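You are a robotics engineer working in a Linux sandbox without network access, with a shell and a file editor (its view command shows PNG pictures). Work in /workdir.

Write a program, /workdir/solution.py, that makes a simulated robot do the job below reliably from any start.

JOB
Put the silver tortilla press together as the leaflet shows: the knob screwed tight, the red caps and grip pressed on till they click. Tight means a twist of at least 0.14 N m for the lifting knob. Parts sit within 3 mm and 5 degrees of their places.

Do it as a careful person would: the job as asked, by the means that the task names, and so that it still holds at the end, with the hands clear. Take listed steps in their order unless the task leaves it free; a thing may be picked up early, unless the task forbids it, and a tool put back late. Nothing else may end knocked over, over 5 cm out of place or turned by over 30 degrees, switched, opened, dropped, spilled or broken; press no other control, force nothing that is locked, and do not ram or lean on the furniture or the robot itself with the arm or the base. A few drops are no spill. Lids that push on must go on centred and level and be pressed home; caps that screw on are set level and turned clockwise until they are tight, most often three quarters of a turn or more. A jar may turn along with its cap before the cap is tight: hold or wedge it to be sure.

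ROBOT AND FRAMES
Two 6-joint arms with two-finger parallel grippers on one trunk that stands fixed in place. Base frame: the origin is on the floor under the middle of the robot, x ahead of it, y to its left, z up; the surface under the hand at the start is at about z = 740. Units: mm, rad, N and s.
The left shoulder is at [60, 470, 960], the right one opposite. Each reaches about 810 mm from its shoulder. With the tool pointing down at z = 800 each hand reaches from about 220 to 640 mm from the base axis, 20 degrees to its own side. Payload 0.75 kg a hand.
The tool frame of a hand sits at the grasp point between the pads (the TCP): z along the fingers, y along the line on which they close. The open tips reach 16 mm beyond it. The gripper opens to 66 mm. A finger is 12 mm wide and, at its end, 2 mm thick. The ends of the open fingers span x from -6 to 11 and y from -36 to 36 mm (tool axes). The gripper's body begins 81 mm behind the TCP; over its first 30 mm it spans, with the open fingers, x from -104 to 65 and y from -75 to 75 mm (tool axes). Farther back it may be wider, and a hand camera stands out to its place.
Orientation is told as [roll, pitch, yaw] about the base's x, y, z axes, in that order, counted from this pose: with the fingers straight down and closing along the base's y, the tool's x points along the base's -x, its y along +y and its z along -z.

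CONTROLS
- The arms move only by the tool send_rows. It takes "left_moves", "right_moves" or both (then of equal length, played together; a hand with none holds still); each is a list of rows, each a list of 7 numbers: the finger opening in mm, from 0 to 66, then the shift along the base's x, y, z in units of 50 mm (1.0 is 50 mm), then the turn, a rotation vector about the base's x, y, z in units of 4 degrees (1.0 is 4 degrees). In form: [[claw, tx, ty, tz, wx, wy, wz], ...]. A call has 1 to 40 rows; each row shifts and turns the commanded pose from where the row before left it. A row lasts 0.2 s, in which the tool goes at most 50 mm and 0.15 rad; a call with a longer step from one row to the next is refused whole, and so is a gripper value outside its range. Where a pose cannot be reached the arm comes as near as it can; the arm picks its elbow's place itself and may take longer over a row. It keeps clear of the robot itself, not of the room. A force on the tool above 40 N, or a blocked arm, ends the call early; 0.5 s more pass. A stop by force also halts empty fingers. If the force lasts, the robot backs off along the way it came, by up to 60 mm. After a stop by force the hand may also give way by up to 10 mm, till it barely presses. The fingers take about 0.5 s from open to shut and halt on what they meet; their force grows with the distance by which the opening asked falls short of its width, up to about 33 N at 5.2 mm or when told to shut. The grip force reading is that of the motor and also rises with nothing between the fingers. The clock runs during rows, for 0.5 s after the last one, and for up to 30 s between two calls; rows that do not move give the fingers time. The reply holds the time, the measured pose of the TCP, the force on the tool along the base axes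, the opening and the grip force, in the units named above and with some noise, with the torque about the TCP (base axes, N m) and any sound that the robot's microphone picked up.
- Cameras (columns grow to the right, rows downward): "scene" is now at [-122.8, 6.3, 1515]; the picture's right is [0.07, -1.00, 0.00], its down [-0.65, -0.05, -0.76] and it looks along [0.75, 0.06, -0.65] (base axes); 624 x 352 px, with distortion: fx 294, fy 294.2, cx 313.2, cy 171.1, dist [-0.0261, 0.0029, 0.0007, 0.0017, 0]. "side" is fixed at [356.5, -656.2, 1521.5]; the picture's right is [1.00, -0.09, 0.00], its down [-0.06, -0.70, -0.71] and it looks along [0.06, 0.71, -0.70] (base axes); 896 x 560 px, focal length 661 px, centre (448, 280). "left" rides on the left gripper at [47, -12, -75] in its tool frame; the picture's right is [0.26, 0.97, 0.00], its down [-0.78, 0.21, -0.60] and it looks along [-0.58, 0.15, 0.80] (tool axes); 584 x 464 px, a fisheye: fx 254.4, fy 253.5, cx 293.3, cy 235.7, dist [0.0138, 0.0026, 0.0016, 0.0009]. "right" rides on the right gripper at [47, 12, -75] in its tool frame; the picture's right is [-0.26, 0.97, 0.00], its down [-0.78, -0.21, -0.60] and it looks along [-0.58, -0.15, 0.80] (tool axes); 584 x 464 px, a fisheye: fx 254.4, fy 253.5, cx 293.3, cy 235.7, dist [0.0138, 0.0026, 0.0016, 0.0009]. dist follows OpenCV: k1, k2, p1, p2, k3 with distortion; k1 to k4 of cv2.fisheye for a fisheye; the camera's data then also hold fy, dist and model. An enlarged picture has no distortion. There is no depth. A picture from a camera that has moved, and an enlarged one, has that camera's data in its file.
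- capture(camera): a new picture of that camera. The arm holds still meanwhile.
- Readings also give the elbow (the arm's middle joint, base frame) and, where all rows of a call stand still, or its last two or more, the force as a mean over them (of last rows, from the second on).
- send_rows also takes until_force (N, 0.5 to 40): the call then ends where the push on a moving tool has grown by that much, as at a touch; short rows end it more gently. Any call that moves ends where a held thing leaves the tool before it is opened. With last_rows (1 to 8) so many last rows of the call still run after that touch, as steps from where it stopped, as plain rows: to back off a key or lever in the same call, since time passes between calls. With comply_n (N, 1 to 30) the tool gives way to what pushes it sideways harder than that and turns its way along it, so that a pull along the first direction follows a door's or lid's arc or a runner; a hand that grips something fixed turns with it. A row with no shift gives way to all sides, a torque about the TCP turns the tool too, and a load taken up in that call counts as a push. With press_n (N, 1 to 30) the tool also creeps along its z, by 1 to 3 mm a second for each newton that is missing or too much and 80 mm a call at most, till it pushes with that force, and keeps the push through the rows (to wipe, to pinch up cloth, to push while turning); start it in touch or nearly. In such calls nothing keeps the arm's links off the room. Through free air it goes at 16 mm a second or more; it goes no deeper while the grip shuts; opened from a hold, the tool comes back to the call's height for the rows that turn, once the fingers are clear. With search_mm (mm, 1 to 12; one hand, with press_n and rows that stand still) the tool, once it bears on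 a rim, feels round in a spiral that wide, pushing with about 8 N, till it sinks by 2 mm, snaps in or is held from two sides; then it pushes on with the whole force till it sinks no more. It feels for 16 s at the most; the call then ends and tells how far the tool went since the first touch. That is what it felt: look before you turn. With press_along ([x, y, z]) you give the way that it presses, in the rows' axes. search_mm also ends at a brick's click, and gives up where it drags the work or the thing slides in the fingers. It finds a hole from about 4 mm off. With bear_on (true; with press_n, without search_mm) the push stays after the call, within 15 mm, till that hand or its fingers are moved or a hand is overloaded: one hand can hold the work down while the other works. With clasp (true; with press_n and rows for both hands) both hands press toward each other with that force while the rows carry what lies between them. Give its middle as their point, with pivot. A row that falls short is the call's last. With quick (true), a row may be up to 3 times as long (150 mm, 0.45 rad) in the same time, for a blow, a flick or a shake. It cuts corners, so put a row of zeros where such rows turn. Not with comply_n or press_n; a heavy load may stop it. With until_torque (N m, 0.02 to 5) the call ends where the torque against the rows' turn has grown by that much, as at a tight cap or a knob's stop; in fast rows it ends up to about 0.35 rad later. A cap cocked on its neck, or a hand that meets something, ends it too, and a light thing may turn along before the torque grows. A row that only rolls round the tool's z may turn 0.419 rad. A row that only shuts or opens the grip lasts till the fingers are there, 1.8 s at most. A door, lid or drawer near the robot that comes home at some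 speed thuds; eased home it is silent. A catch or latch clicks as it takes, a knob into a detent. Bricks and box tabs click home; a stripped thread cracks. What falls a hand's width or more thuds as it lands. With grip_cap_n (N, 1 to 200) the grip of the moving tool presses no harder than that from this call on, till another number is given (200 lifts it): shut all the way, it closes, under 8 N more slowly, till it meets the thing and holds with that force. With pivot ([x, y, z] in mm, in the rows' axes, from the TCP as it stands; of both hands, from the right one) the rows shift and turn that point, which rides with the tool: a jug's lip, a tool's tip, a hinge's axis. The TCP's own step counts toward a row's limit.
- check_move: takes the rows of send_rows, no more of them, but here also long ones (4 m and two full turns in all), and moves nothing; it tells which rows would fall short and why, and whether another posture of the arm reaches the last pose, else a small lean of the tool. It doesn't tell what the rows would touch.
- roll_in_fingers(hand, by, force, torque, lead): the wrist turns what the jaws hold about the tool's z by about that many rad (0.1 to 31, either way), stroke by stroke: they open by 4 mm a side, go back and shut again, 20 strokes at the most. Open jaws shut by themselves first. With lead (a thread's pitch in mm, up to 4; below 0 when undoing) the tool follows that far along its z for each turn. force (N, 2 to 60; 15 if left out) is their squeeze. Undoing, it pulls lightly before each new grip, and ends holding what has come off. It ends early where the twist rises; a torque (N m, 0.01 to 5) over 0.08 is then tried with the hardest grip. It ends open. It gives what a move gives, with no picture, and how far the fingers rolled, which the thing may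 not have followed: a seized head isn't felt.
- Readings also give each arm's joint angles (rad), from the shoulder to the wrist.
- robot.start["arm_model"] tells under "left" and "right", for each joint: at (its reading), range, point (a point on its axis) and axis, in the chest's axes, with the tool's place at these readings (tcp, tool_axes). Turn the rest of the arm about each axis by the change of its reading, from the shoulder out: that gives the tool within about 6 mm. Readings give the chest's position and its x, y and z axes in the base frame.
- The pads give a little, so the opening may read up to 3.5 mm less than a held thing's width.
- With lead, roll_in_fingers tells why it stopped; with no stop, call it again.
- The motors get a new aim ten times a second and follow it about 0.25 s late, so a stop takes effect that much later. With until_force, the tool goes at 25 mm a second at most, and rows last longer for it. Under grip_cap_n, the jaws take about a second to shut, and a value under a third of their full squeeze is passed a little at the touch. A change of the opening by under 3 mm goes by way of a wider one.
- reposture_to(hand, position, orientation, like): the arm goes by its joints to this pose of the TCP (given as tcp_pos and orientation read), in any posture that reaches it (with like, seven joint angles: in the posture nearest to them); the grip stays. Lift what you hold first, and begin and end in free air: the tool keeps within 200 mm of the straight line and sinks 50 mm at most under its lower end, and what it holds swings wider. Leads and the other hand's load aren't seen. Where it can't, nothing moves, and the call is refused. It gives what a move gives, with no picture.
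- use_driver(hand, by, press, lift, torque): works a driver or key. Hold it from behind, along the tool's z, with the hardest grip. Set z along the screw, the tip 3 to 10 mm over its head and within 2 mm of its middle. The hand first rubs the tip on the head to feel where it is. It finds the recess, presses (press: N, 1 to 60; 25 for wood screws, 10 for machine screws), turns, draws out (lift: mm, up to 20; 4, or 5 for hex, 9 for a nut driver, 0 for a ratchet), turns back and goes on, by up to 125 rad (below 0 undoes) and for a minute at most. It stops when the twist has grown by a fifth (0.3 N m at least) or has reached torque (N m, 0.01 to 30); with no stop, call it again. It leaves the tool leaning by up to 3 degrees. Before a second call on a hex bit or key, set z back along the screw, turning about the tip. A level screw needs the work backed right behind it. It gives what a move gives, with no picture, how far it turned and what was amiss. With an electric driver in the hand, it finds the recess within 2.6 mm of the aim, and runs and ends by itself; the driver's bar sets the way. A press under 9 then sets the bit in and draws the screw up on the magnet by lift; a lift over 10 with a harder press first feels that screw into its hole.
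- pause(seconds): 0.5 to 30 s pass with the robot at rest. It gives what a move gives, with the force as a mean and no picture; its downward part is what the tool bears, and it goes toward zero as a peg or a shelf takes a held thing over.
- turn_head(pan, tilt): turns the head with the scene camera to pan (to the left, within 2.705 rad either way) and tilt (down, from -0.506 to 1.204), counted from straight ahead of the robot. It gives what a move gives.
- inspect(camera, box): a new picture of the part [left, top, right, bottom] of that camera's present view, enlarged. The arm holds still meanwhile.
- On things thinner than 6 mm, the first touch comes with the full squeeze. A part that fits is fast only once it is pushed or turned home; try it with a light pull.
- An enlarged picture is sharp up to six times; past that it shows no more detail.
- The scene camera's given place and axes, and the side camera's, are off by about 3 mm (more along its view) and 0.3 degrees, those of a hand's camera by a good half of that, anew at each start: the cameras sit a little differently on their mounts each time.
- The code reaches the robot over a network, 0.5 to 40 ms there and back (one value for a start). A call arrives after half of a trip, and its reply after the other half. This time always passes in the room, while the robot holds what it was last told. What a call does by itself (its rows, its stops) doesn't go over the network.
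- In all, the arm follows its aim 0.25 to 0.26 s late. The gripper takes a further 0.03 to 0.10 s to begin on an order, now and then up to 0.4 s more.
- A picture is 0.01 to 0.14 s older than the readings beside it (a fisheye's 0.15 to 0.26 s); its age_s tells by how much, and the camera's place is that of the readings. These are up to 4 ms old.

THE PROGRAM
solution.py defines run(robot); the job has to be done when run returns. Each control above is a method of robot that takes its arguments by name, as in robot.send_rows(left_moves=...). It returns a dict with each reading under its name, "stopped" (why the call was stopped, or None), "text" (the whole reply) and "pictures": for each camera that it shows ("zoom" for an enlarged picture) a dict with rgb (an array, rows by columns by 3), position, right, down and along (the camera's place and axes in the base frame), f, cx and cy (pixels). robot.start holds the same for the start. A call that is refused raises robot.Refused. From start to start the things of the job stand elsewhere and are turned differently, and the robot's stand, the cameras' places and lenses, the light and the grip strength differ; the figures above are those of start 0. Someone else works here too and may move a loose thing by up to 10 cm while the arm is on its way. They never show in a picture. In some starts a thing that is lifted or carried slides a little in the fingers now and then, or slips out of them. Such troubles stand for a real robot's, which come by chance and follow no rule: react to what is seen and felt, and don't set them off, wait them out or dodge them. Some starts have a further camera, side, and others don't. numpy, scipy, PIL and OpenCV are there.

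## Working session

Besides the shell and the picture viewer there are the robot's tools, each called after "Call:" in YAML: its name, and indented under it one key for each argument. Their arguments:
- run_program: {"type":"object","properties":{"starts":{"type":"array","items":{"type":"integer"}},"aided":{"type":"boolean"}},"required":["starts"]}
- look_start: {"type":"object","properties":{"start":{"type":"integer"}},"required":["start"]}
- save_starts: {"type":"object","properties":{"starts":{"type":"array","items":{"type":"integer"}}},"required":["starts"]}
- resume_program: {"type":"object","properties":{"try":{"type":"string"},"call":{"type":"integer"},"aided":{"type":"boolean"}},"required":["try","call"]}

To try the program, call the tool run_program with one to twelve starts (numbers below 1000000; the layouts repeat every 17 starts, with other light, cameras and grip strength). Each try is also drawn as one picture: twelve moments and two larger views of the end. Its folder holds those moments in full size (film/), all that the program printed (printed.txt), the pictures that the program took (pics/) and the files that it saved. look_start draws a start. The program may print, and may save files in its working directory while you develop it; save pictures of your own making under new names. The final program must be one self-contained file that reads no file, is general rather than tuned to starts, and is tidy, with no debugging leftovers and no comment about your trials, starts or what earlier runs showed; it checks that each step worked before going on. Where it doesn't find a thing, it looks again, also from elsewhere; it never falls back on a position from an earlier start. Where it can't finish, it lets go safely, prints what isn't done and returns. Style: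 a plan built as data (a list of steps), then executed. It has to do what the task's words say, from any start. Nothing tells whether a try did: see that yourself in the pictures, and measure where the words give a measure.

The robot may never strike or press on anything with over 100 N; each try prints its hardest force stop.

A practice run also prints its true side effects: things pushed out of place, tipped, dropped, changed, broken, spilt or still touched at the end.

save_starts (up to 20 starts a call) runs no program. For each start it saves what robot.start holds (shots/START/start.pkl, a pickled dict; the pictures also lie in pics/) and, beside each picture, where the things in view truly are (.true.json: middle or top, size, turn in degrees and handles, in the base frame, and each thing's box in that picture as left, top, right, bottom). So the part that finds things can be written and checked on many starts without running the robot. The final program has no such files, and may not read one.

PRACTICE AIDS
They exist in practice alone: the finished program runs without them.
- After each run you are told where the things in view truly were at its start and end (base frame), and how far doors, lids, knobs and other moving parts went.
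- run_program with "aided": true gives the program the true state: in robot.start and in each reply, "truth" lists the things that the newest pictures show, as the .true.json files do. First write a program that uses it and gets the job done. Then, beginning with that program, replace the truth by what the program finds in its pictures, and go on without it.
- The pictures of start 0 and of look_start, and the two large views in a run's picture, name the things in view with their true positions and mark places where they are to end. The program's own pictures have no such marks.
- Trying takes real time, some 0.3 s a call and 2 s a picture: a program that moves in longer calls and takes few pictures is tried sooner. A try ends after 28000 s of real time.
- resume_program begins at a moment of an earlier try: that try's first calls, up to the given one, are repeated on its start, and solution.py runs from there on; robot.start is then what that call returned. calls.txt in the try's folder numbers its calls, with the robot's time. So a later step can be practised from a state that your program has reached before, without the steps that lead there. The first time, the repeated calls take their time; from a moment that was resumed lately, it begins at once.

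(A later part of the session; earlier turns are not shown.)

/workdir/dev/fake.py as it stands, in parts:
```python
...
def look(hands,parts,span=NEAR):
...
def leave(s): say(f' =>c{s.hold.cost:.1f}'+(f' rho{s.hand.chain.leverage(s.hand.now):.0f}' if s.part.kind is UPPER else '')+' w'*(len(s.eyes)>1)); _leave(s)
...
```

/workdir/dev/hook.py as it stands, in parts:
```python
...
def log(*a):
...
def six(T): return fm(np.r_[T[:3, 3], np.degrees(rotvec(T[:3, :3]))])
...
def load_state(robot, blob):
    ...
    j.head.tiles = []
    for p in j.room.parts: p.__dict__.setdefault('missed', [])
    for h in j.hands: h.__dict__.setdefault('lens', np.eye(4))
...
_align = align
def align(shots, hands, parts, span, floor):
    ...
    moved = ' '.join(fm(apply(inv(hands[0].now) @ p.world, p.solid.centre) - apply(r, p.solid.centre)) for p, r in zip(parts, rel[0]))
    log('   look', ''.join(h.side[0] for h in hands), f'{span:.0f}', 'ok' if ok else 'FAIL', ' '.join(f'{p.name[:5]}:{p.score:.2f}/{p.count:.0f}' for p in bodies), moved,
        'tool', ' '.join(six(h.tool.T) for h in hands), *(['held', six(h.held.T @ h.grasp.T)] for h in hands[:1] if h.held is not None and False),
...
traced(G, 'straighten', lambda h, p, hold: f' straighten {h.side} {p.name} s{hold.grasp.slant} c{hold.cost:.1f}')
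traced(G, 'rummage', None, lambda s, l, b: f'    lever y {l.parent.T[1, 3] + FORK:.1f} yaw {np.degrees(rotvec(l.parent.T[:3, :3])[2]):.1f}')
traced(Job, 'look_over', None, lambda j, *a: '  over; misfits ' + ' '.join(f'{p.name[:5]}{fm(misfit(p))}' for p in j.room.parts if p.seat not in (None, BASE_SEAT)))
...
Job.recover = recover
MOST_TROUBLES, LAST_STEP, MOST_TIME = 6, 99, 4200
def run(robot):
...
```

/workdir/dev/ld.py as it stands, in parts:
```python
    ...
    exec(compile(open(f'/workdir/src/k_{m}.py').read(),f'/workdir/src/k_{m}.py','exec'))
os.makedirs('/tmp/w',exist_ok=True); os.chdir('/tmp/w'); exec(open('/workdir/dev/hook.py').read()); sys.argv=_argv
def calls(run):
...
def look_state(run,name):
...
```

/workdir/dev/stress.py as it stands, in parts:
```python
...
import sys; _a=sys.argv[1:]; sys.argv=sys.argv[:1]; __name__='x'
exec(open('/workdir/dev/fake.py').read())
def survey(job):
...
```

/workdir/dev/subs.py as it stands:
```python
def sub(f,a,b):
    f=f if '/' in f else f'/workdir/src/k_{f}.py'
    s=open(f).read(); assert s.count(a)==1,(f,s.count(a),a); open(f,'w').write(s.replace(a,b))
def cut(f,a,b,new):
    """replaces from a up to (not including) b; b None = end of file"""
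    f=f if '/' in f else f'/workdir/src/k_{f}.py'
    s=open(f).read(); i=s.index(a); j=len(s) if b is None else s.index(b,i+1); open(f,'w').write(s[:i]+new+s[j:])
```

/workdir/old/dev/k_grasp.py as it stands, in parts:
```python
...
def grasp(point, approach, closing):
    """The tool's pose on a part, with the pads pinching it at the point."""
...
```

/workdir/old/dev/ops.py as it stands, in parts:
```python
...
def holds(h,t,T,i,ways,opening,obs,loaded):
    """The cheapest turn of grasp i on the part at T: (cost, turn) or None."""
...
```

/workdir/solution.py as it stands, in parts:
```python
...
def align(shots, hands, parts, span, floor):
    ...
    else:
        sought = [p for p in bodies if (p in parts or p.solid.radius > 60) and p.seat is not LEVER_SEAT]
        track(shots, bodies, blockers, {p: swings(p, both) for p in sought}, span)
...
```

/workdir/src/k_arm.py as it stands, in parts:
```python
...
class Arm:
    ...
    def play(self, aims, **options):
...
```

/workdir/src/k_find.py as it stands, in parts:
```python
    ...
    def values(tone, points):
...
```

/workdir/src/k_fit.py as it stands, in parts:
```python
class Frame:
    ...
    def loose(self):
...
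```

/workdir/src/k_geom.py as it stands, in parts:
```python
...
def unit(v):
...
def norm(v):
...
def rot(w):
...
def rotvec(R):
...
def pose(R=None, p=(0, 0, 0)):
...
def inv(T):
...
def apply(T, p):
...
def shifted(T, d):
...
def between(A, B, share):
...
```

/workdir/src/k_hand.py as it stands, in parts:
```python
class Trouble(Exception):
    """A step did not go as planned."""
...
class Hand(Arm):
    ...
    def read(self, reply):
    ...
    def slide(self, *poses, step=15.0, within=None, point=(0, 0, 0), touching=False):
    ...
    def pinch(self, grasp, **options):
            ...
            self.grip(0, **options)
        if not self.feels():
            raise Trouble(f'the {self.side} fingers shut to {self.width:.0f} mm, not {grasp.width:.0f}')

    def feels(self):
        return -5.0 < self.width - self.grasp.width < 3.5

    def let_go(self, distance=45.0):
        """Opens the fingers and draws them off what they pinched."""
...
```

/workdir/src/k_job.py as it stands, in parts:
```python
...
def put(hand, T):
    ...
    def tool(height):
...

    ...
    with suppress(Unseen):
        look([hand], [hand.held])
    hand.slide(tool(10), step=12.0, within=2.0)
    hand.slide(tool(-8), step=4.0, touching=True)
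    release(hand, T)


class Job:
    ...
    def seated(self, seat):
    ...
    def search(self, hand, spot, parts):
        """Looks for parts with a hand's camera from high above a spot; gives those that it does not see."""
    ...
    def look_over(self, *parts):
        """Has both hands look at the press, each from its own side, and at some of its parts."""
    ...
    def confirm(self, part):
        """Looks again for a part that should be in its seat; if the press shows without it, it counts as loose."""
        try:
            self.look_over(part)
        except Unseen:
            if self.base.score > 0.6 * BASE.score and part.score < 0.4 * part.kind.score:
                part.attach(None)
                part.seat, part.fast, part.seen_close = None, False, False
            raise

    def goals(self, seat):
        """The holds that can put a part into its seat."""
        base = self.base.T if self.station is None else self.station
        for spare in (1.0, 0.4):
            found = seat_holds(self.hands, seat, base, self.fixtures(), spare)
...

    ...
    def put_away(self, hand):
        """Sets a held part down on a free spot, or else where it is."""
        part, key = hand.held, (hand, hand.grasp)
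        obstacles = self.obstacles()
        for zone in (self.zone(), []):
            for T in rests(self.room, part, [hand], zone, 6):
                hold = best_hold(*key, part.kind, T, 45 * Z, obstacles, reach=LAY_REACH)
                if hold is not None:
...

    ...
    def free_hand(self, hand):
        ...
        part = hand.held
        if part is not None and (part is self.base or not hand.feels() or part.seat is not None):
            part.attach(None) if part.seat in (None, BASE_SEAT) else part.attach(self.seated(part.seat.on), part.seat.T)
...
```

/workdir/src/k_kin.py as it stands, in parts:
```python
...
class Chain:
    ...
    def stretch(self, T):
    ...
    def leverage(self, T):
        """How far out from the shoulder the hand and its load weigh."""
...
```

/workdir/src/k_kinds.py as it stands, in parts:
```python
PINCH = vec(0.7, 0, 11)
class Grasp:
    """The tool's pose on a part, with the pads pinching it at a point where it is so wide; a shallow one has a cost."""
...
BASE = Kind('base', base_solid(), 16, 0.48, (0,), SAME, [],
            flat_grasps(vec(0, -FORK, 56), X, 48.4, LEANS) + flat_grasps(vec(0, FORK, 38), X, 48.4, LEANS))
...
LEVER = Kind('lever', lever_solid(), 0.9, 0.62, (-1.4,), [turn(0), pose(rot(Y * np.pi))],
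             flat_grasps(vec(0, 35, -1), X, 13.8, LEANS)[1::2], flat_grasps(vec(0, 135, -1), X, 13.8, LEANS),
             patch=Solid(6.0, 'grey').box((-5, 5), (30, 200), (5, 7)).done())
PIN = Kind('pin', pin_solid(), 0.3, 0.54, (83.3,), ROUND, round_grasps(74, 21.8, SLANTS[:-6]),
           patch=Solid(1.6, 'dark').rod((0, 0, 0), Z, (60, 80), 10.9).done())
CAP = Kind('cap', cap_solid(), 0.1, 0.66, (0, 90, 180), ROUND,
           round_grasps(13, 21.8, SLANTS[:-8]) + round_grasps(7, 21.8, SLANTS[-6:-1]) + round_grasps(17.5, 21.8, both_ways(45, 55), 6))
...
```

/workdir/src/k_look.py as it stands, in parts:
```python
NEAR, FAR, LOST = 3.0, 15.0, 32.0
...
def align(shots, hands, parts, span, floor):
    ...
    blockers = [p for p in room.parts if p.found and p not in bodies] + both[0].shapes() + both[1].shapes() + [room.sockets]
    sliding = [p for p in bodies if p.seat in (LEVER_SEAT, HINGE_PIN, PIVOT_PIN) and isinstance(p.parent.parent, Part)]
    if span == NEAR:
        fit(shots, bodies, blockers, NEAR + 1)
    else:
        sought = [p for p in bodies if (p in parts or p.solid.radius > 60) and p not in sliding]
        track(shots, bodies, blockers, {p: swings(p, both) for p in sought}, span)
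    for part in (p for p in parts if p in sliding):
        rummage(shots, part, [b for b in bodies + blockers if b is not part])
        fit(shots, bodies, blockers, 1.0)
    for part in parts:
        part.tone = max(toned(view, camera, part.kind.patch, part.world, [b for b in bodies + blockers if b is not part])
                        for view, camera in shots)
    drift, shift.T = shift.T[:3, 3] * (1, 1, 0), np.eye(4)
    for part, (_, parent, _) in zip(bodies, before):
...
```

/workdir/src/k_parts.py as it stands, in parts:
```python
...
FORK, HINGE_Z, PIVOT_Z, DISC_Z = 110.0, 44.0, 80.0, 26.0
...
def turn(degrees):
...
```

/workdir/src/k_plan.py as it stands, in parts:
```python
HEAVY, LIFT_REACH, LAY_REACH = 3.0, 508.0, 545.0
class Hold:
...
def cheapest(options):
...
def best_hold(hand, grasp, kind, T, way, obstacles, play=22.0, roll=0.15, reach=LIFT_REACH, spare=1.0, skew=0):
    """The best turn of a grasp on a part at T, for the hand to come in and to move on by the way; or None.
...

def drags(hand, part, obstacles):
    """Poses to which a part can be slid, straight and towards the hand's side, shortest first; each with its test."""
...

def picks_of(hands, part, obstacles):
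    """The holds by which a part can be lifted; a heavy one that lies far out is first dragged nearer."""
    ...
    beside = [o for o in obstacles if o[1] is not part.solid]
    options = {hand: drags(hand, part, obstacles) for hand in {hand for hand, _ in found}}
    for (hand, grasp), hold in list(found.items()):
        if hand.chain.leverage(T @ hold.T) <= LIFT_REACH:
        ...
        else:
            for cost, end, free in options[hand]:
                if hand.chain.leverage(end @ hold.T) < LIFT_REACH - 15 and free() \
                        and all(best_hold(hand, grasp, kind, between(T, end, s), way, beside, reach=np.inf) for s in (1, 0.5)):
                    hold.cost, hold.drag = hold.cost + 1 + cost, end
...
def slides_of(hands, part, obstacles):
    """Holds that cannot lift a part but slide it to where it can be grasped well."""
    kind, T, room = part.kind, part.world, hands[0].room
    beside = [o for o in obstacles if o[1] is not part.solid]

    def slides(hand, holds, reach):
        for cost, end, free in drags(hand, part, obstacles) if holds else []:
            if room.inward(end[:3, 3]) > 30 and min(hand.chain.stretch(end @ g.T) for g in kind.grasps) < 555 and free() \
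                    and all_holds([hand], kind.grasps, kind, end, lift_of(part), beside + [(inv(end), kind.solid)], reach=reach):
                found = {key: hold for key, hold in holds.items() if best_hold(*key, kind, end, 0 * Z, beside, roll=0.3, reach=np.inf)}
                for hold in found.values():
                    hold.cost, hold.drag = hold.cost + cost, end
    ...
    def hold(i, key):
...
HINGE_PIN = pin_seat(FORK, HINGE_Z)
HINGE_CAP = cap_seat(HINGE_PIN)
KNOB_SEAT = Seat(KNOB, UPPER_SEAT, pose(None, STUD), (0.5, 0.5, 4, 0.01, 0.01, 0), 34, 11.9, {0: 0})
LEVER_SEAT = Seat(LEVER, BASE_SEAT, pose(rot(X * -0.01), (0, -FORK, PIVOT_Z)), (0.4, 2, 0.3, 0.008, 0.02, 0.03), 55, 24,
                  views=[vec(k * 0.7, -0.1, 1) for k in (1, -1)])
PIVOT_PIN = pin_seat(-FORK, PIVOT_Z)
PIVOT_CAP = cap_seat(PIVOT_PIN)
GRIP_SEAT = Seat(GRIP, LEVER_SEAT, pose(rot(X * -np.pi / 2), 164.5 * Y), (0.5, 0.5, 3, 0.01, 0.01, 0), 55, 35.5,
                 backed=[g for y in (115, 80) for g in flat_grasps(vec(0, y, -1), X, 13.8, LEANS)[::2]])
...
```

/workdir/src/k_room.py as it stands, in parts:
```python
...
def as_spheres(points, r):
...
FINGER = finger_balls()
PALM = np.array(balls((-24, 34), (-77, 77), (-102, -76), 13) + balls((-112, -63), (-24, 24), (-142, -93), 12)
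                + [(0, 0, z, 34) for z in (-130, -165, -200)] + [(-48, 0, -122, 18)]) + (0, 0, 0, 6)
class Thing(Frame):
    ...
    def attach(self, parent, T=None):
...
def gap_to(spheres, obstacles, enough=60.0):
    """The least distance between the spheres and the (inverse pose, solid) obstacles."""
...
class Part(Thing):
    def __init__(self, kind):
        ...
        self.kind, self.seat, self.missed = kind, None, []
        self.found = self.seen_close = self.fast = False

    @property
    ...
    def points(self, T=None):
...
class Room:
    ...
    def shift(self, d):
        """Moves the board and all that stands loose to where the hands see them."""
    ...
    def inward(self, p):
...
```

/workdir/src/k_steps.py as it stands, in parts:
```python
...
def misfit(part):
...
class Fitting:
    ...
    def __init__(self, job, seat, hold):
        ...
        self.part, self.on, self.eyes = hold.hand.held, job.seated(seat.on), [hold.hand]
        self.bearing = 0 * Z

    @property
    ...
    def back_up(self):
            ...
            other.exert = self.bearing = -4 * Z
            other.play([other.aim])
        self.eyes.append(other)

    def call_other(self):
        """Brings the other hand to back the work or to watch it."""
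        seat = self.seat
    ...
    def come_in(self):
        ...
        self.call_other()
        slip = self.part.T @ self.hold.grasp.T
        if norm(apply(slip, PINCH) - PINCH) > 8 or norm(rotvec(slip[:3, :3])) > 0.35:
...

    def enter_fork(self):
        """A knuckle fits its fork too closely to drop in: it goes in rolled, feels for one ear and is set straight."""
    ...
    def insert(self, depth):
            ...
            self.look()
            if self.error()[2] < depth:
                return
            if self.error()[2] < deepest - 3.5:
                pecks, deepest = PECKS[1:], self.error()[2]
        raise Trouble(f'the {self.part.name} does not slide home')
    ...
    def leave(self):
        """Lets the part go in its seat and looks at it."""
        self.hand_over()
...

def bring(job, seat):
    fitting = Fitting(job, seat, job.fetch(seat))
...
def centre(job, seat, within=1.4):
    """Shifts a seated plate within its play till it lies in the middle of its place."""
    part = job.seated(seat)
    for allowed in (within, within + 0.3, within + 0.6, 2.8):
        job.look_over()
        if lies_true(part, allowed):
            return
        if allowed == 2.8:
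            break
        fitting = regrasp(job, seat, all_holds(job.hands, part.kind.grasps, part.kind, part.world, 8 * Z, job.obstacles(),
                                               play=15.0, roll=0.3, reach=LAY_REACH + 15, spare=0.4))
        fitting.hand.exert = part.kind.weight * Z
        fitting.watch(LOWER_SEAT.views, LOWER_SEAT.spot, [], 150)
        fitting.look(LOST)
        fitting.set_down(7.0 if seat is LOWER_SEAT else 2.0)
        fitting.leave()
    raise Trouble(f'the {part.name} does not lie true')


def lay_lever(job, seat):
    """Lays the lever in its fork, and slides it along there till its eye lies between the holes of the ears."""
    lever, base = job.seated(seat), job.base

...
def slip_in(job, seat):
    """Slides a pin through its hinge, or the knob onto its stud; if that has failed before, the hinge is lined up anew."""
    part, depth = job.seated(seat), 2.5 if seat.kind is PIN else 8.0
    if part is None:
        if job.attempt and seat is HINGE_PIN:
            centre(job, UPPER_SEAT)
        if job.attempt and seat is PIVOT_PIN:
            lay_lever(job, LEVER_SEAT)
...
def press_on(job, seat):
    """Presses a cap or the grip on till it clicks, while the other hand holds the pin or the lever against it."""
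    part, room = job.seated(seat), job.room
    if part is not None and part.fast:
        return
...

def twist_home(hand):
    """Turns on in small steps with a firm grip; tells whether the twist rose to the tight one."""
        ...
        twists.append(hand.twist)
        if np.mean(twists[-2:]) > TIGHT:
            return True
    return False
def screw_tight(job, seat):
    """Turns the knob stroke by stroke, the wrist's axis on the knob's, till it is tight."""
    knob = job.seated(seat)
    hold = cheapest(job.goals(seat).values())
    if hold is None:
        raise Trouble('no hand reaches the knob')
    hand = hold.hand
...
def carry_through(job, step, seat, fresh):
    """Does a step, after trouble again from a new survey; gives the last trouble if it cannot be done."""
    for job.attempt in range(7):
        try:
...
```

```bash
cd /workdir; python - <<'E'
exec(open('/workdir/dev/subs.py').read())
sub('look','''    sliding = [p for p in bodies if p.seat in (LEVER_SEAT, HINGE_PIN, PIVOT_PIN) and isinstance(p.parent.parent, Part)]
''','')
sub('look',"and p not in sliding]","and p.seat is not LEVER_SEAT]")
sub('look',"for part in (p for p in parts if p in sliding):","for part in (p for p in parts if p.kind in (LEVER, PIN) and isinstance(p.parent.parent, Part)):")
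sub('room',"self.found = self.seen_close = self.fast = False","self.found = self.seen_close = self.fast = False\n        self.tone = 0.0")
# hand
sub('hand','''        if not self.feels():
            raise Trouble(f'the {self.side} fingers shut''','''        if not self.feels(3.6):
            raise Trouble(f'the {self.side} fingers shut''')
sub('hand','''    def feels(self):
        return -5.0 < self.width - self.grasp.width < 3.5
''','''    def feels(self, give=5.0):
        return -give < self.width - self.grasp.width < 3.5

    def check_hold(self):
        slip = self.held.T @ self.grasp.T
        if norm(apply(slip, PINCH) - PINCH) > 8 or norm(rotvec(slip[:3, :3])) > 0.35:
            raise Trouble(f'the {self.held.name} has slid too far in the fingers')
''')
# slides
cut('plan','def drags(','def picks_of','''def drags(hand, part):
    """Poses to which a part can be slid, straight and towards the hand's side, shortest first; each with its cost."""
    T = part.world
    toward = unit((hand.chain.shoulder - T[:3, 3]) * (1, 1, 0))
    moves = [(far + 0.4 * abs(swerve) + abs(yaw), far, swerve, yaw) for far in range(30, 320, 20)
             for swerve in both_ways(0, 17, 35, 52, 70) for yaw in both_ways(0, 25, 50)]
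    return [(cost / 150, shifted(pose(rot(Z * np.radians(yaw)) @ T[:3, :3], T[:3, 3]), far * turn(swerve)[:3, :3] @ toward))
            for cost, far, swerve, yaw in sorted(moves)]


def slides_free(part, end, obstacles, hold=None):
    """Whether a part, or else the hand that holds it, stays clear of things while the part is slid to a pose."""
    T, room = part.world, part.room
    spheres = as_spheres(part.points(), 0.0) if hold is None else hold.spheres[:HAND_SPHERES]
    up = Z * (9 + max(0, room.on_floor(part.middle)[2] - part.points()[:, 2].min()))
    for s in np.linspace(1, 0, int(norm((end - T)[:3, 3]) // 20) + 2, endpoint=False):
        moved = apply(between(T, end, s) @ inv(T), spheres[:, :3]) + up
        if gap_to(np.c_[moved, spheres[:, 3] + 7 * min(1, 2 * s)], obstacles, 1.0) <= 0:
            return False
    return True


''')
sub('plan','''    options = {hand: drags(hand, part, obstacles) for hand in {hand for hand, _ in found}}
''','''    options = {hand: drags(hand, part) for hand in {hand for hand, _ in found}}
    free = cache(lambda hand, i: slides_free(hand.room, part, options[hand][i][1], beside))
''')
sub('plan','''            for cost, end, free in options[hand]:
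                if hand.chain.leverage(end @ hold.T) < LIFT_REACH - 15 and free() \\
''','''            for i, (cost, end) in enumerate(options[hand]):
                if hand.chain.leverage(end @ hold.T) < LIFT_REACH - 15 and free(hand, i) \\
                        and slides_free(hand.room, part, end, beside, hold) \\
''')
sub('plan','''        for cost, end, free in drags(hand, part, obstacles) if holds else []:
            if room.inward(end[:3, 3]) > 30 and min(hand.chain.stretch(end @ g.T) for g in kind.grasps) < 555 and free() \\
''','''        for cost, end in drags(hand, part) if holds else []:
            if room.inward(end[:3, 3]) > 30 and min(hand.chain.stretch(end @ g.T) for g in kind.grasps) < 555 \\
                    and slides_free(room, part, end, beside) \\
''')
sub('plan','''                found = {key: hold for key, hold in holds.items() if best_hold(*key, kind, end, 0 * Z, beside, roll=0.3, reach=np.inf)}
''','''                found = {key: hold for key, hold in holds.items() if slides_free(room, part, end, beside, hold)
                         and best_hold(*key, kind, end, 0 * Z, beside, roll=0.3, reach=np.inf)}
''')
sub('plan','def slides_free(part, end, obstacles, hold=None):','def slides_free(room, part, end, obstacles, hold=None):')
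sub('plan','''    T, room = part.world, part.room
    spheres = as_spheres(part.points(), 0.0) if hold is None else hold.spheres[:HAND_SPHERES]
''','''    T = part.world
    spheres = as_spheres(part.points(), 0.0) if hold is None else hold.spheres[:2 * len(FINGER) + len(PALM) + 1]
''')
sub('plan','''    kind, T, room = part.kind, part.world, hands[0].room
    beside =''','''    kind, T, room = part.kind, part.world, hands[0].room
    beside =''')
# job
sub('job','''        look([hand], [hand.held])
    hand.slide(tool(10)''','''        look([hand], [hand.held])
    hand.check_hold()
    hand.slide(tool(10)''')
cut('job','        try:\n            self.look_over(part)','    def goals','''        try:
            self.look_over(part)
        except Unseen:
            if self.base.score < 0.6 * BASE.score:
                raise
        if part.score < 0.4 * part.kind.score or part.tone < 0.3:
            part.attach(None)
            part.seat, part.fast, part.seen_close = None, False, False
            raise Trouble(f'the {part.name} is not in its place')

''')
sub('job','''        part, key = hand.held, (hand, hand.grasp)
        obstacles = self.obstacles()
''','''        part, obstacles, T = hand.held, self.obstacles(), inv(hand.held.T)
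        hand.grasp = Grasp(apply(T, PINCH), T[:3, 2], T[:3, 1], hand.grasp.width, hand.grasp.slant)
''')
sub('job',"hold = best_hold(*key, part.kind, T, 45 * Z, obstacles, reach=LAY_REACH)","hold = best_hold(hand, hand.grasp, part.kind, T, 45 * Z, obstacles, reach=LAY_REACH)")
sub('job',"(part is self.base or not hand.feels() or part.seat is not None)","(part is self.base or hand.claw > 0 or hand.width < 4 or part.seat is not None)")
# steps
sub('steps',"        self.bearing = 0 * Z\n","        self.bearing, job.room.latched = 0 * Z, False\n")
sub('steps','''            other.play([other.aim])
        self.eyes.append(other)
''','''            other.play([other.aim])
        elif misfit(self.on)[0] > 5.0:
            raise Trouble('the pin has slid out of its hinge')
        self.eyes.append(other)
''')
cut('steps',"        slip = self.part.T @ self.hold.grasp.T","    def enter_fork",'''        self.hand.check_hold()

    def check_line(self):
        """A part that has gone in lies along the axis of its seat."""
        if norm(self.error(self.part.solid.centre)[:2]) > 6.5:
            self.part.seat = None
            raise Trouble(f'the {self.part.name} lies askew')

''')
sub('steps','''            if self.error()[2] < depth:
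                return
''','''            if self.error()[2] < depth:
                return self.check_line()
            self.hand.check_hold()
''')
cut('steps','        """Lets the part go in its seat and looks at it."""','def bring(','''        """Lets the part go in its seat and makes sure that it stays there."""
        job, part = self.job, self.part
        self.hand_over()
        for hand in self.eyes:
            if hand.grasp is not None:
                hand.let_go()
        with suppress(Unseen):
            look(self.eyes, [job.base], FAR)
        part.fast = job.room.latched
        if min(p.score / p.kind.score for p in (job.base, part)) < 0.6:
            job.confirm(part)


''')
sub('steps','''    part, depth = job.seated(seat), 2.5 if seat.kind is PIN else 8.0
    if part is None:
''','''    part, depth = job.seated(seat), 2.5 if seat.kind is PIN else 8.0
    if part is not None:
        job.confirm(part)
    if part is None:
''')
cut('steps','''    part, room = job.seated(seat), job.room
    if part is not None and part.fast''','def twist_home','''    part = job.seated(seat)
    if part is None:
        if job.attempt and seat.kind is CAP:
            slip_in(job, seat.on)
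        fitting = bring(job, seat)
        fitting.insert(8.0 if seat.kind is CAP else 20.0)
    else:
        job.confirm(part)
        if part.fast:
            return
        fitting = regrasp(job, seat, job.goals(seat))
        fitting.call_other()
        fitting.check_line()
    fitting.click()
    fitting.leave()
    if not fitting.part.fast:
        raise Trouble(f'the {fitting.part.name} has not clicked home')


''')
sub('steps','''        if np.mean(twists[-2:]) > TIGHT:
''','''        if not hand.feels():
            raise Trouble('the knob has slipped from the fingers')
        if np.mean(twists[-2:]) > TIGHT:
''')
sub('steps',"for job.attempt in range(7):","for job.attempt in range(10):")
sub('/workdir/dev/hook.py',"MOST_TROUBLES, LAST_STEP, MOST_TIME = 6, 99, 4200","MOST_TROUBLES, LAST_STEP, MOST_TIME = 12, 99, 4800")
sub('/workdir/dev/hook.py',"""lambda s, l, b: f'    lever y {l.parent.T[1, 3] + FORK:.1f} yaw {np.degrees(rotvec(l.parent.T[:3, :3])[2]):.1f}')""","""lambda s, l, b: f'    {l.name} slid {six(inv(l.seat.T) @ l.parent.T)}')""")
sub('/workdir/dev/hook.py',"""' '.join(f'{p.name[:5]}:{p.score:.2f}/{p.count:.0f}' for p in bodies), moved,""","""' '.join(f'{p.name[:5]}:{p.score:.2f}/{p.count:.0f}' + f't{p.tone:.1f}' * (p in parts and p.kind.patch.tone != 'any') for p in bodies), moved,""")
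E
grep -n "def play\|class Solid" -A3 src/k_solid.py | head; cat dev/fake.py
```

```text
6:class Solid:
7-    """A part as a union of convex hulls and turned pieces, with the edges that a camera sees of it."""
8-
9-    def __init__(self, step, tone='any'):
"""Kinematic dry run: python3 dev/fake.py N..."""
import sys,pickle,time,os,traceback
os.environ['OMP_NUM_THREADS']='1'
for m in 'geom cam solid fit kin arm parts kinds room hand find look plan haul job steps'.split():
    exec(compile(open(f'/workdir/src/k_{m}.py').read(),f'/workdir/src/k_{m}.py','exec'))
np.set_printoptions(precision=0,suppress=True,linewidth=200)
def where(T):
    tilt=np.degrees(np.arccos(np.clip(T[2,2],-1,1))); a=T[:3,2] if 45<tilt<135 else T[:3,0]
    return f'({T[0,3]:.0f},{T[1,3]:.0f},{np.degrees(np.arctan2(a[1],a[0])):.0f}'+(f' t{tilt:.0f})' if tilt>15 else ')')
class Robot:
    class Refused(Exception): pass
    def __init__(s,n):
        s.n=n; s.lay=pickle.load(open(f'/workdir/dev/lay/{n}.pkl','rb')); st=pickle.load(open(f'/workdir/shots/{n}/start.pkl','rb'))
        s.q={k:np.delete(st[k+'_joint angles'],2) for k in('left','right')}; s.ch={k:Chain(k) for k in s.q}; s.w={k:66. for k in s.q}
        s.T={k:s.ch[k].forward(s.q[k]) for k in s.q}; s.clock=0; s.turned=0; s.looks=0
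        s.start=dict(s.reply(),pictures=st['pictures'])
    def reply(s,stopped=None,heard=None,tw=0):
        r=dict(stopped=stopped,text='',heard=heard)
        for k in s.q:
            T=s.T[k]; r.update({k+'_tcp_pos':T[:3,3].copy(),k+'_orientation':Rotation.from_matrix(T[:3,:3]@DOWN).as_euler('xyz'),k+'_joint angles':np.insert(s.q[k],2,0),k+'_wrist_torque':-tw*T[:3,2],k+'_gripper_width':s.w[k]})
        return r
    def reposture_to(s,**k): return s.reply()
    def capture(s,camera): return dict(s.reply(),pictures=s.start['pictures'])
    def pause(s,seconds): s.clock+=seconds; return s.reply()
    def send_rows(s,left_moves=None,right_moves=None,until_torque=None,**o):
        heard=None
        for k,rows,h in zip(('left','right'),(left_moves,right_moves),JOB.hands):
            if rows is None: continue
            assert len(rows)<=40
            s.clock+=.2*len(rows)+.5
            s.q[k]=h.aim.copy(); s.T[k]=s.ch[k].forward(s.q[k]); s.w[k]=rows[-1][0] or h.grasp.width
            if norm(h.exert)>8 and left_moves and right_moves: heard='snap'
        if until_torque: s.turned+=1
        return s.reply('torque' if until_torque and s.turned>7 else None,heard,0.3*(s.turned>7))
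BAND*=0
def look(hands,parts,span=NEAR):
    hands[0].robot.looks+=len(hands); hands[0].robot.clock+=.5
    for p in hands[0].room.parts:
        p.score=0.8
        if isinstance(p.parent,Part) and p.seat: p.T=p.seat.T
def check_stance(*a): pass
def survey(job):
    job.go_home()
    if not job.base.found:
        job.room.lay_out(job.robot.lay[0])
        for p,(n,T) in zip(job.room.parts,job.robot.lay[1]): p.T,p.found=T,True
Job.survey=survey
_init=Job.__init__
def init(s,r):
    global JOB; JOB=s; _init(s,r)
Job.__init__=init
OUT=[]
def say(t): OUT.append(t)
_pick,_put,_own,_leave,_ct,_rec,_draw,_rel=pick,put,own,Fitting.leave,carry_through,Job.recover,draw,release
def own(h,p,hold): say(f'\n   {h.side[0].upper()} {p.name[:5]}{where(p.world)} s{hold.grasp.slant} c{hold.cost:.1f}'); _own(h,p,hold)
def draw(h,poses,f): _draw(h,poses,f); say(f' drag{where(h.held.world)}'+'^'*bool(h.exert[2]>5))
def put(h,T): say(f' ->{where(T)}'); _put(h,T)
def leave(s): say(f' =>c{s.hold.cost:.1f}'+(f' rho{s.hand.chain.leverage(s.hand.now):.0f}' if s.part.kind is UPPER else '')+' w'*(len(s.eyes)>1)); _leave(s)
Fitting.leave=leave
_push=Fitting.push
Fitting.push=lambda s,p,roll=0.: _push(s,(p[0],p[1],max(p[2],0)),roll)
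Arm.band=lambda s,q: np.zeros(6)
_ins=Fitting.insert
Fitting.insert=lambda s,d: (_ins(s,d),s.push((0,0,0)))
_chk=check
def _check(job,seat):
    l=job.seated(LEVER_SEAT); l.T=l.T@pose(rot(Z*0.03)); _lt=lies_true; n=[0]
    def once(p,a): n[0]+=1; return n[0]>1
    globals()['lies_true']=once
    try: _chk(job,seat)
    finally: globals()['lies_true']=_lt
PLAN[-1]=(PLAN[-1][0],_check,PLAN[-1][2])
_str=straighten
def straighten(h,p,hold): say(f' [{h.side[0]} {p.name} y{hold.grasp.T[1,3]:.0f} s{hold.grasp.slant} c{hold.cost:.1f}]'); _str(h,p,hold)
def rec(s):
    if sys.exc_info()[1]:
        say('\n !!! '+str(sys.exc_info()[1])+' @ '+' '.join(f'{f.name}:{f.lineno}' for f in traceback.extract_tb(sys.exc_info()[2])[1:]))
        pickle.dump([(p.world,p.seat and SEATS.index(p.seat)) for p in s.room.parts]+[(h.q,h.width,h.claw) for h in s.hands],open(f'/tmp/fail{s.robot.n}.pkl','wb'))
        raise SystemExit
    _rec(s)
Job.recover=rec
def failed(n):
    job=Job(Robot(n)); job.survey(); st=pickle.load(open(f'/tmp/fail{n}.pkl','rb'))
    for p,(T,i) in zip(job.room.parts,st): p.T,p.seat=T,None if i is None else SEATS[i]
    for p in job.room.parts:
        if p.seat not in (None,BASE_SEAT): p.attach(job.seated(p.seat.on))
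    for h,(q,w,c) in zip(job.hands,st[-2:]): job.robot.q[h.side]=q; job.robot.T[h.side]=h.chain.forward(q); job.robot.w[h.side]=w; h.claw=c
    for h in job.hands: h.read(job.robot.reply()); h.rest()
    return job
if __name__=='__main__':
  for n in map(int,sys.argv[1:]):
    r=Robot(n); t0=time.time(); del OUT[:]
    try: run(r)
    except SystemExit: pass
    except Exception: say(traceback.format_exc())
    print(f'== {n}: cpu {time.time()-t0:.0f} sim {r.clock:.0f} looks {r.looks}',''.join(OUT).replace('\n   ',' | '),flush=True)
```

```bash
cd /workdir; python - <<'E'
exec(open('/workdir/dev/subs.py').read())
sub('steps','''    knob = job.seated(seat)
    hold = cheapest(job.goals(seat).values())
    if hold is None:
        raise Trouble('no hand reaches the knob')''','''    if job.attempt:
        slip_in(job, seat)
    knob, hold = job.seated(seat), cheapest(job.goals(seat).values())
    if hold is None:
        raise Trouble('no hand reaches the knob')''')
sub('/workdir/dev/fake.py',"        p.score=0.8\n","        p.score=p.tone=0.8\n")
sub('/workdir/dev/hook.py',"p.__dict__.setdefault('missed', [])","p.__dict__.setdefault('missed', []), p.__dict__.setdefault('tone', 0.0)")
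E
cat > dev/t27.py <<'E'
import sys,glob
exec(open('/workdir/dev/ld.py').read())
k,n=int(sys.argv[1]),int(sys.argv[2])
files=[]
for f in sorted(glob.glob('/workdir/runs/04[45]_*/log.txt')):
    run=f.split('/')[-2]; L=open(f).read().split('\n'); step=0; seen=set()
    for l,nx in zip(L,L[1:]):
        if ' STEP ' in l: step=int(l.split()[3])
        if ' look lr 32' in l and ' over;' in nx and step not in seen: files.append((run,l.split()[0][1:],step)); seen.add(step)
names={HINGE_PIN:'hpin',HINGE_CAP:'hcap',KNOB_SEAT:'knob',PIVOT_PIN:'ppin',PIVOT_CAP:'pcap',GRIP_SEAT:'grip'}
for run,c,step in files[k::n]:
    out=[]
    for seat,nm in names.items():
        job,shots,hands,parts,span=look_state(run,f'lk_{c}_32')
        part=job.seated(seat); pos=part is not None
        if not pos:
            on=job.seated(seat.on); part=next((p for p in job.loose() if p.kind is seat.kind),None)
            if on is None or part is None: continue
            part.attach(on,seat.T); part.seat=seat
        q=_align(shots,hands,[job.base,part],32.0,0.0)
        out.append(f"{'+' if pos else '-'}{nm} {part.score/part.kind.score:.2f} t{part.tone:.2f} m{misfit(part)[0]:.0f} b{job.base.score/BASE.score:.1f}")
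    print(run,c,step,' | '.join(out),flush=True)
E
(python dev/t27.py 0 2 > /tmp/c0.txt 2>&1 &) ; timeout 560 python dev/t27.py 1 2 > /tmp/c1.txt 2>&1; cat /tmp/c0.txt /tmp/c1.txt
```

```text
044_start34 592 7 +hpin 1.20 t1.00 m2 b1.1 | +hcap 1.03 t1.00 m1 b1.1 | +knob 1.10 t1.00 m0 b1.1 | -ppin 0.43 t0.87 m25 b1.1
044_start35 713 7 +hpin 1.33 t1.00 m1 b1.1 | +hcap 1.20 t1.00 m2 b1.1 | +knob 1.04 t1.00 m0 b1.1 | -ppin 0.54 t0.83 m55 b1.1
044_start36 972 12 +hpin 1.23 t1.00 m1 b1.2 | +hcap 1.15 t1.00 m2 b1.2 | +knob 1.15 t1.00 m0 b1.2 | +ppin 1.43 t0.95 m1 b1.2 | +pcap 1.11 t1.00 m0 b1.2 | +grip 1.10 t1.00 m1 b1.2
044_start37 304 2 -hpin 0.18 t0.53 m2 b1.1 | -knob 0.32 t0.37 m4 b1.1 | -ppin 0.11 t0.00 m23 b1.1
044_start37 666 7 +hpin 1.58 t1.00 m1 b1.1 | +hcap 1.11 t1.00 m1 b1.1 | +knob 1.21 t1.00 m1 b1.1 | -ppin 0.17 t0.00 m22 b1.1
044_start41 488 7 +hpin 1.18 t1.00 m1 b1.2 | +hcap 1.23 t1.00 m2 b1.2 | +knob 1.13 t1.00 m0 b1.2 | -ppin 0.30 t0.36 m21 b1.2
044_start43 565 3 -hpin 0.03 t0.00 m36 b1.2 | -knob 0.14 t0.15 m9 b1.2 | -ppin 0.64 t0.83 m2 b1.2
044_start45 927 12 +hpin 1.41 t1.00 m0 b1.1 | +hcap 1.26 t1.00 m1 b1.1 | +knob 1.25 t1.00 m0 b1.1 | +ppin 1.46 t1.00 m1 b1.1 | +pcap 1.24 t1.00 m3 b1.1 | +grip 0.96 t1.00 m5 b1.1
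044_start47 823 12 +hpin 0.76 t0.88 m1 b1.1 | +hcap 1.16 t1.00 m1 b1.1 | +knob 1.13 t1.00 m0 b1.1 | +ppin 1.02 t1.00 m0 b1.1 | +pcap 1.14 t1.00 m0 b1.1 | +grip 1.00 t1.00 m1 b1.1
044_start49 570 3 -hpin 0.03 t0.00 m26 b1.2 | -knob 0.13 t0.17 m7 b1.2 | -ppin 0.49 t0.86 m4 b1.2
044_start49 1138 12 +hpin 1.24 t0.97 m1 b1.2 | +hcap 0.00 t0.00 m0 b1.2 | +knob 1.16 t1.00 m0 b1.2 | +ppin 1.50 t0.35 m1 b1.2 | +pcap 1.22 t1.00 m0 b1.2 | +grip 1.11 t1.00 m1 b1.2
044_start50 770 7 +hpin 1.43 t1.00 m1 b1.2 | +hcap 1.11 t1.00 m0 b1.2 | +knob 1.17 t1.00 m0 b1.2 | -ppin 0.19 t0.63 m3 b1.2
045_start52 735 7 +hpin 1.38 t1.00 m1 b1.3 | +hcap 1.20 t1.00 m2 b1.3 | +knob 1.10 t1.00 m0 b1.3 | -ppin 0.26 t0.33 m20 b1.3
045_start53 430 1 -hpin 0.17 t0.00 m46 b1.1 | -ppin 0.34 t0.84 m2 b1.1
045_start56 645 7 +hpin 1.28 t1.00 m1 b1.1 | +hcap 1.22 t1.00 m2 b1.1 | +knob 1.12 t1.00 m0 b1.1 | -ppin 0.21 t0.65 m19 b1.1
045_start57 810 7 +hpin 1.58 t1.00 m1 b1.3 | +hcap 1.20 t1.00 m2 b1.3 | +knob 1.39 t1.00 m1 b1.3 | -ppin 0.11 t0.00 m20 b1.3
045_start58 977 12 +hpin 1.47 t1.00 m1 b1.1 | +hcap 1.23 t1.00 m1 b1.1 | +knob 1.36 t1.00 m0 b1.1 | +ppin 1.42 t1.00 m1 b1.1 | +pcap 1.23 t1.00 m2 b1.1 | +grip 0.91 t1.00 m4 b1.1
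044_start34 969 12 +hpin 1.25 t0.88 m2 b1.1 | +hcap 0.00 t0.00 m0 b1.1 | +knob 1.11 t1.00 m0 b1.1 | +ppin 1.38 t0.97 m1 b1.1 | +pcap 1.10 t1.00 m1 b1.1 | +grip 0.96 t1.00 m1 b1.1
044_start36 621 7 +hpin 1.20 t1.00 m1 b1.2 | +hcap 1.24 t1.00 m1 b1.2 | +knob 1.10 t1.00 m0 b1.2 | -ppin 0.35 t0.84 m3 b1.2
044_start37 221 1 -hpin 0.40 t0.08 m53 b1.1 | -ppin 0.09 t0.01 m20 b1.1
044_start37 396 3 -hpin 0.11 t0.09 m2 b1.0 | -knob 0.29 t0.53 m2 b1.0 | -ppin 0.16 t0.00 m19 b1.0
044_start37 1014 12 +hpin 1.25 t0.42 m1 b1.0 | +hcap 1.19 t1.00 m1 b1.0 | +knob 1.22 t1.00 m1 b1.0 | +ppin 1.28 t0.91 m1 b1.0 | +pcap 1.16 t0.00 m2 b1.0 | +grip 1.01 t1.00 m4 b1.0
044_start41 741 12 +hpin 1.23 t0.74 m1 b1.1 | +hcap 1.28 t1.00 m2 b1.1 | +knob 1.15 t1.00 m0 b1.1 | +ppin 1.50 t1.00 m1 b1.1 | +pcap 1.14 t1.00 m0 b1.1 | +grip 1.05 t1.00 m1 b1.1
044_start45 516 7 +hpin 1.62 t1.00 m1 b1.2 | +hcap 1.25 t1.00 m1 b1.2 | +knob 1.14 t1.00 m1 b1.2 | -ppin 0.08 t0.00 m23 b1.2
044_start47 584 7 +hpin 1.36 t1.00 m1 b1.2 | +hcap 1.13 t1.00 m2 b1.2 | +knob 1.04 t1.00 m0 b1.2 | -ppin 0.30 t0.17 m24 b1.2
044_start48 646 7 +hpin 1.40 t1.00 m2 b1.0 | +hcap 1.23 t1.00 m2 b1.0 | +knob 1.01 t1.00 m0 b1.0 | -ppin 0.22 t0.69 m21 b1.0
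044_start49 825 7 +hpin 1.41 t0.96 m1 b1.2 | +hcap 1.28 t1.00 m2 b1.2 | +knob 1.16 t1.00 m0 b1.2 | -ppin 0.28 t0.33 m23 b1.2
044_start50 459 1 -hpin 0.52 t0.22 m46 b1.1 | -ppin 0.24 t0.59 m2 b1.1
044_start50 1208 12 +hpin 0.99 t0.00 m1 b1.2 | +hcap 0.24 t0.00 m1 b1.2 | +knob 1.17 t1.00 m0 b1.2 | +ppin 1.47 t0.44 m1 b1.2 | +pcap 1.17 t1.00 m0 b1.2 | +grip 1.11 t1.00 m1 b1.2
045_start52 997 12 +hpin 1.28 t0.00 m1 b1.1 | +hcap 1.11 t1.00 m1 b1.2 | +knob 1.18 t1.00 m0 b1.2 | +ppin 1.47 t1.00 m1 b1.1 | +pcap 1.27 t1.00 m1 b1.1 | +grip 1.06 t1.00 m1 b1.1
045_start56 341 1 -hpin 0.11 t0.00 m47 b1.1 | -ppin 0.18 t0.87 m19 b1.1
045_start56 912 12 +hpin 1.11 t0.77 m1 b1.1 | +hcap 1.03 t0.00 m0 b1.1 | +knob 1.14 t1.00 m1 b1.1 | +ppin 1.38 t0.83 m1 b1.1 | +pcap 1.12 t1.00 m1 b1.1 | +grip 1.05 t1.00 m1 b1.1
045_start58 683 7 +hpin 1.61 t1.00 m1 b1.2 | +hcap 1.27 t1.00 m2 b1.2 | +knob 1.08 t1.00 m0 b1.2 | -ppin 0.09 t0.00 m16 b1.2
045_start59 778 7 +hpin 1.60 t1.00 m1 b1.3 | +hcap 1.20 t1.00 m2 b1.3 | +knob 1.23 t1.00 m1 b1.3 | -ppin 0.14 t0.00 m15 b1.3
045_start61 687 7 +hpin 1.42 t1.00 m1 b1.3 | +hcap 1.17 t1.00 m1 b1.3 | +knob 1.19 t1.00 m0 b1.3 | -ppin 0.33 t1.00 m18 b1.3
```

```bash
cd /workdir; python - <<'E'
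exec(open('/workdir/dev/subs.py').read())
cut('look',"    for part in parts:\n        part.tone","    drift, shift.T","")
sub('room',"\n        self.tone = 0.0","")
sub('job',"if part.score < 0.4 * part.kind.score or part.tone < 0.3:","if part.count > 10 and part.score < (0.68 if part.kind.round else 0.4) * part.kind.score:")
sub('/workdir/dev/fake.py',"p.score=p.tone=0.8","p.score=0.8")
sub('/workdir/dev/hook.py',"p.__dict__.setdefault('missed', []), p.__dict__.setdefault('tone', 0.0)","p.__dict__.setdefault('missed', [])")
sub('/workdir/dev/hook.py'," + f't{p.tone:.1f}' * (p in parts and p.kind.patch.tone != 'any')","")
E
grep -n "tone" src/k_look.py src/k_job.py src/k_room.py
python - <<'E'
import glob,re
import numpy as np
res={}
for f in sorted(glob.glob('/workdir/runs/04[345]_*/log.txt')):
    step=0; last=None; L=open(f).read().split('\n')
    for i,l in enumerate(L):
        if ' STEP ' in l: step=int(l.split()[3])
        m=re.search(r'error \((.*?)\) mid \((.*?)\)',l)
        if m and step in (3,4,5,9,10,11):
            e=np.array(m[1].split(),float); c=np.array(m[2].split(),float)
            d={3:2.5,9:2.5,4:8,10:8,5:8,11:20}[step]
            if e[2]<d: res.setdefault(step,[]).append((round(float(np.hypot(*c[:2])),1),f.split('/')[-2][2:]+l.split()[0]))
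for k in sorted(res): print(k,len(res[k]),sorted(res[k])[-7:])
E
```

```text
src/k_look.py:115:        if part.solid.tone != 'any':
3 28 [(1.4, '4_start48[412'), (1.4, '5_start63[455'), (1.5, '3_start12[430'), (1.5, '3_start5[389'), (1.6, '3_start3[362'), (1.6, '5_start56[444'), (3.5, '5_start66[625')]
4 55 [(1.8, '5_start63[539'), (1.9, '4_start49[684'), (1.9, '5_start57[667'), (2.0, '3_start6[469'), (2.1, '3_start10[543'), (21.2, '5_start53[1055'), (23.5, '5_start53[1110')]
5 25 [(1.1, '3_start3[491'), (1.1, '4_start49[731'), (1.3, '5_start61[582'), (1.4, '3_start12[533'), (1.4, '5_start63[606'), (1.5, '3_start2[573'), (1.6, '4_start37[567')]
9 18 [(1.4, '4_start36[772'), (1.4, '4_start45[607'), (1.4, '5_start56[733'), (1.5, '4_start49[908'), (1.7, '3_start3[794'), (1.9, '4_start34[743'), (9.8, '5_start63[1016')]
10 38 [(1.8, '4_start49[980'), (1.9, '4_start47[730'), (1.9, '5_start58[886'), (2.0, '4_start49[1021'), (2.0, '5_start59[990'), (2.2, '3_start3[884'), (2.7, '5_start58[878')]
11 28 [(2.8, '4_start49[1120'), (2.8, '5_start56[881'), (3.5, '3_start3[1009'), (4.0, '4_start37[988'), (4.7, '3_start3[1000'), (8.2, '3_start0[944'), (10.5, '3_start0[958')]
```

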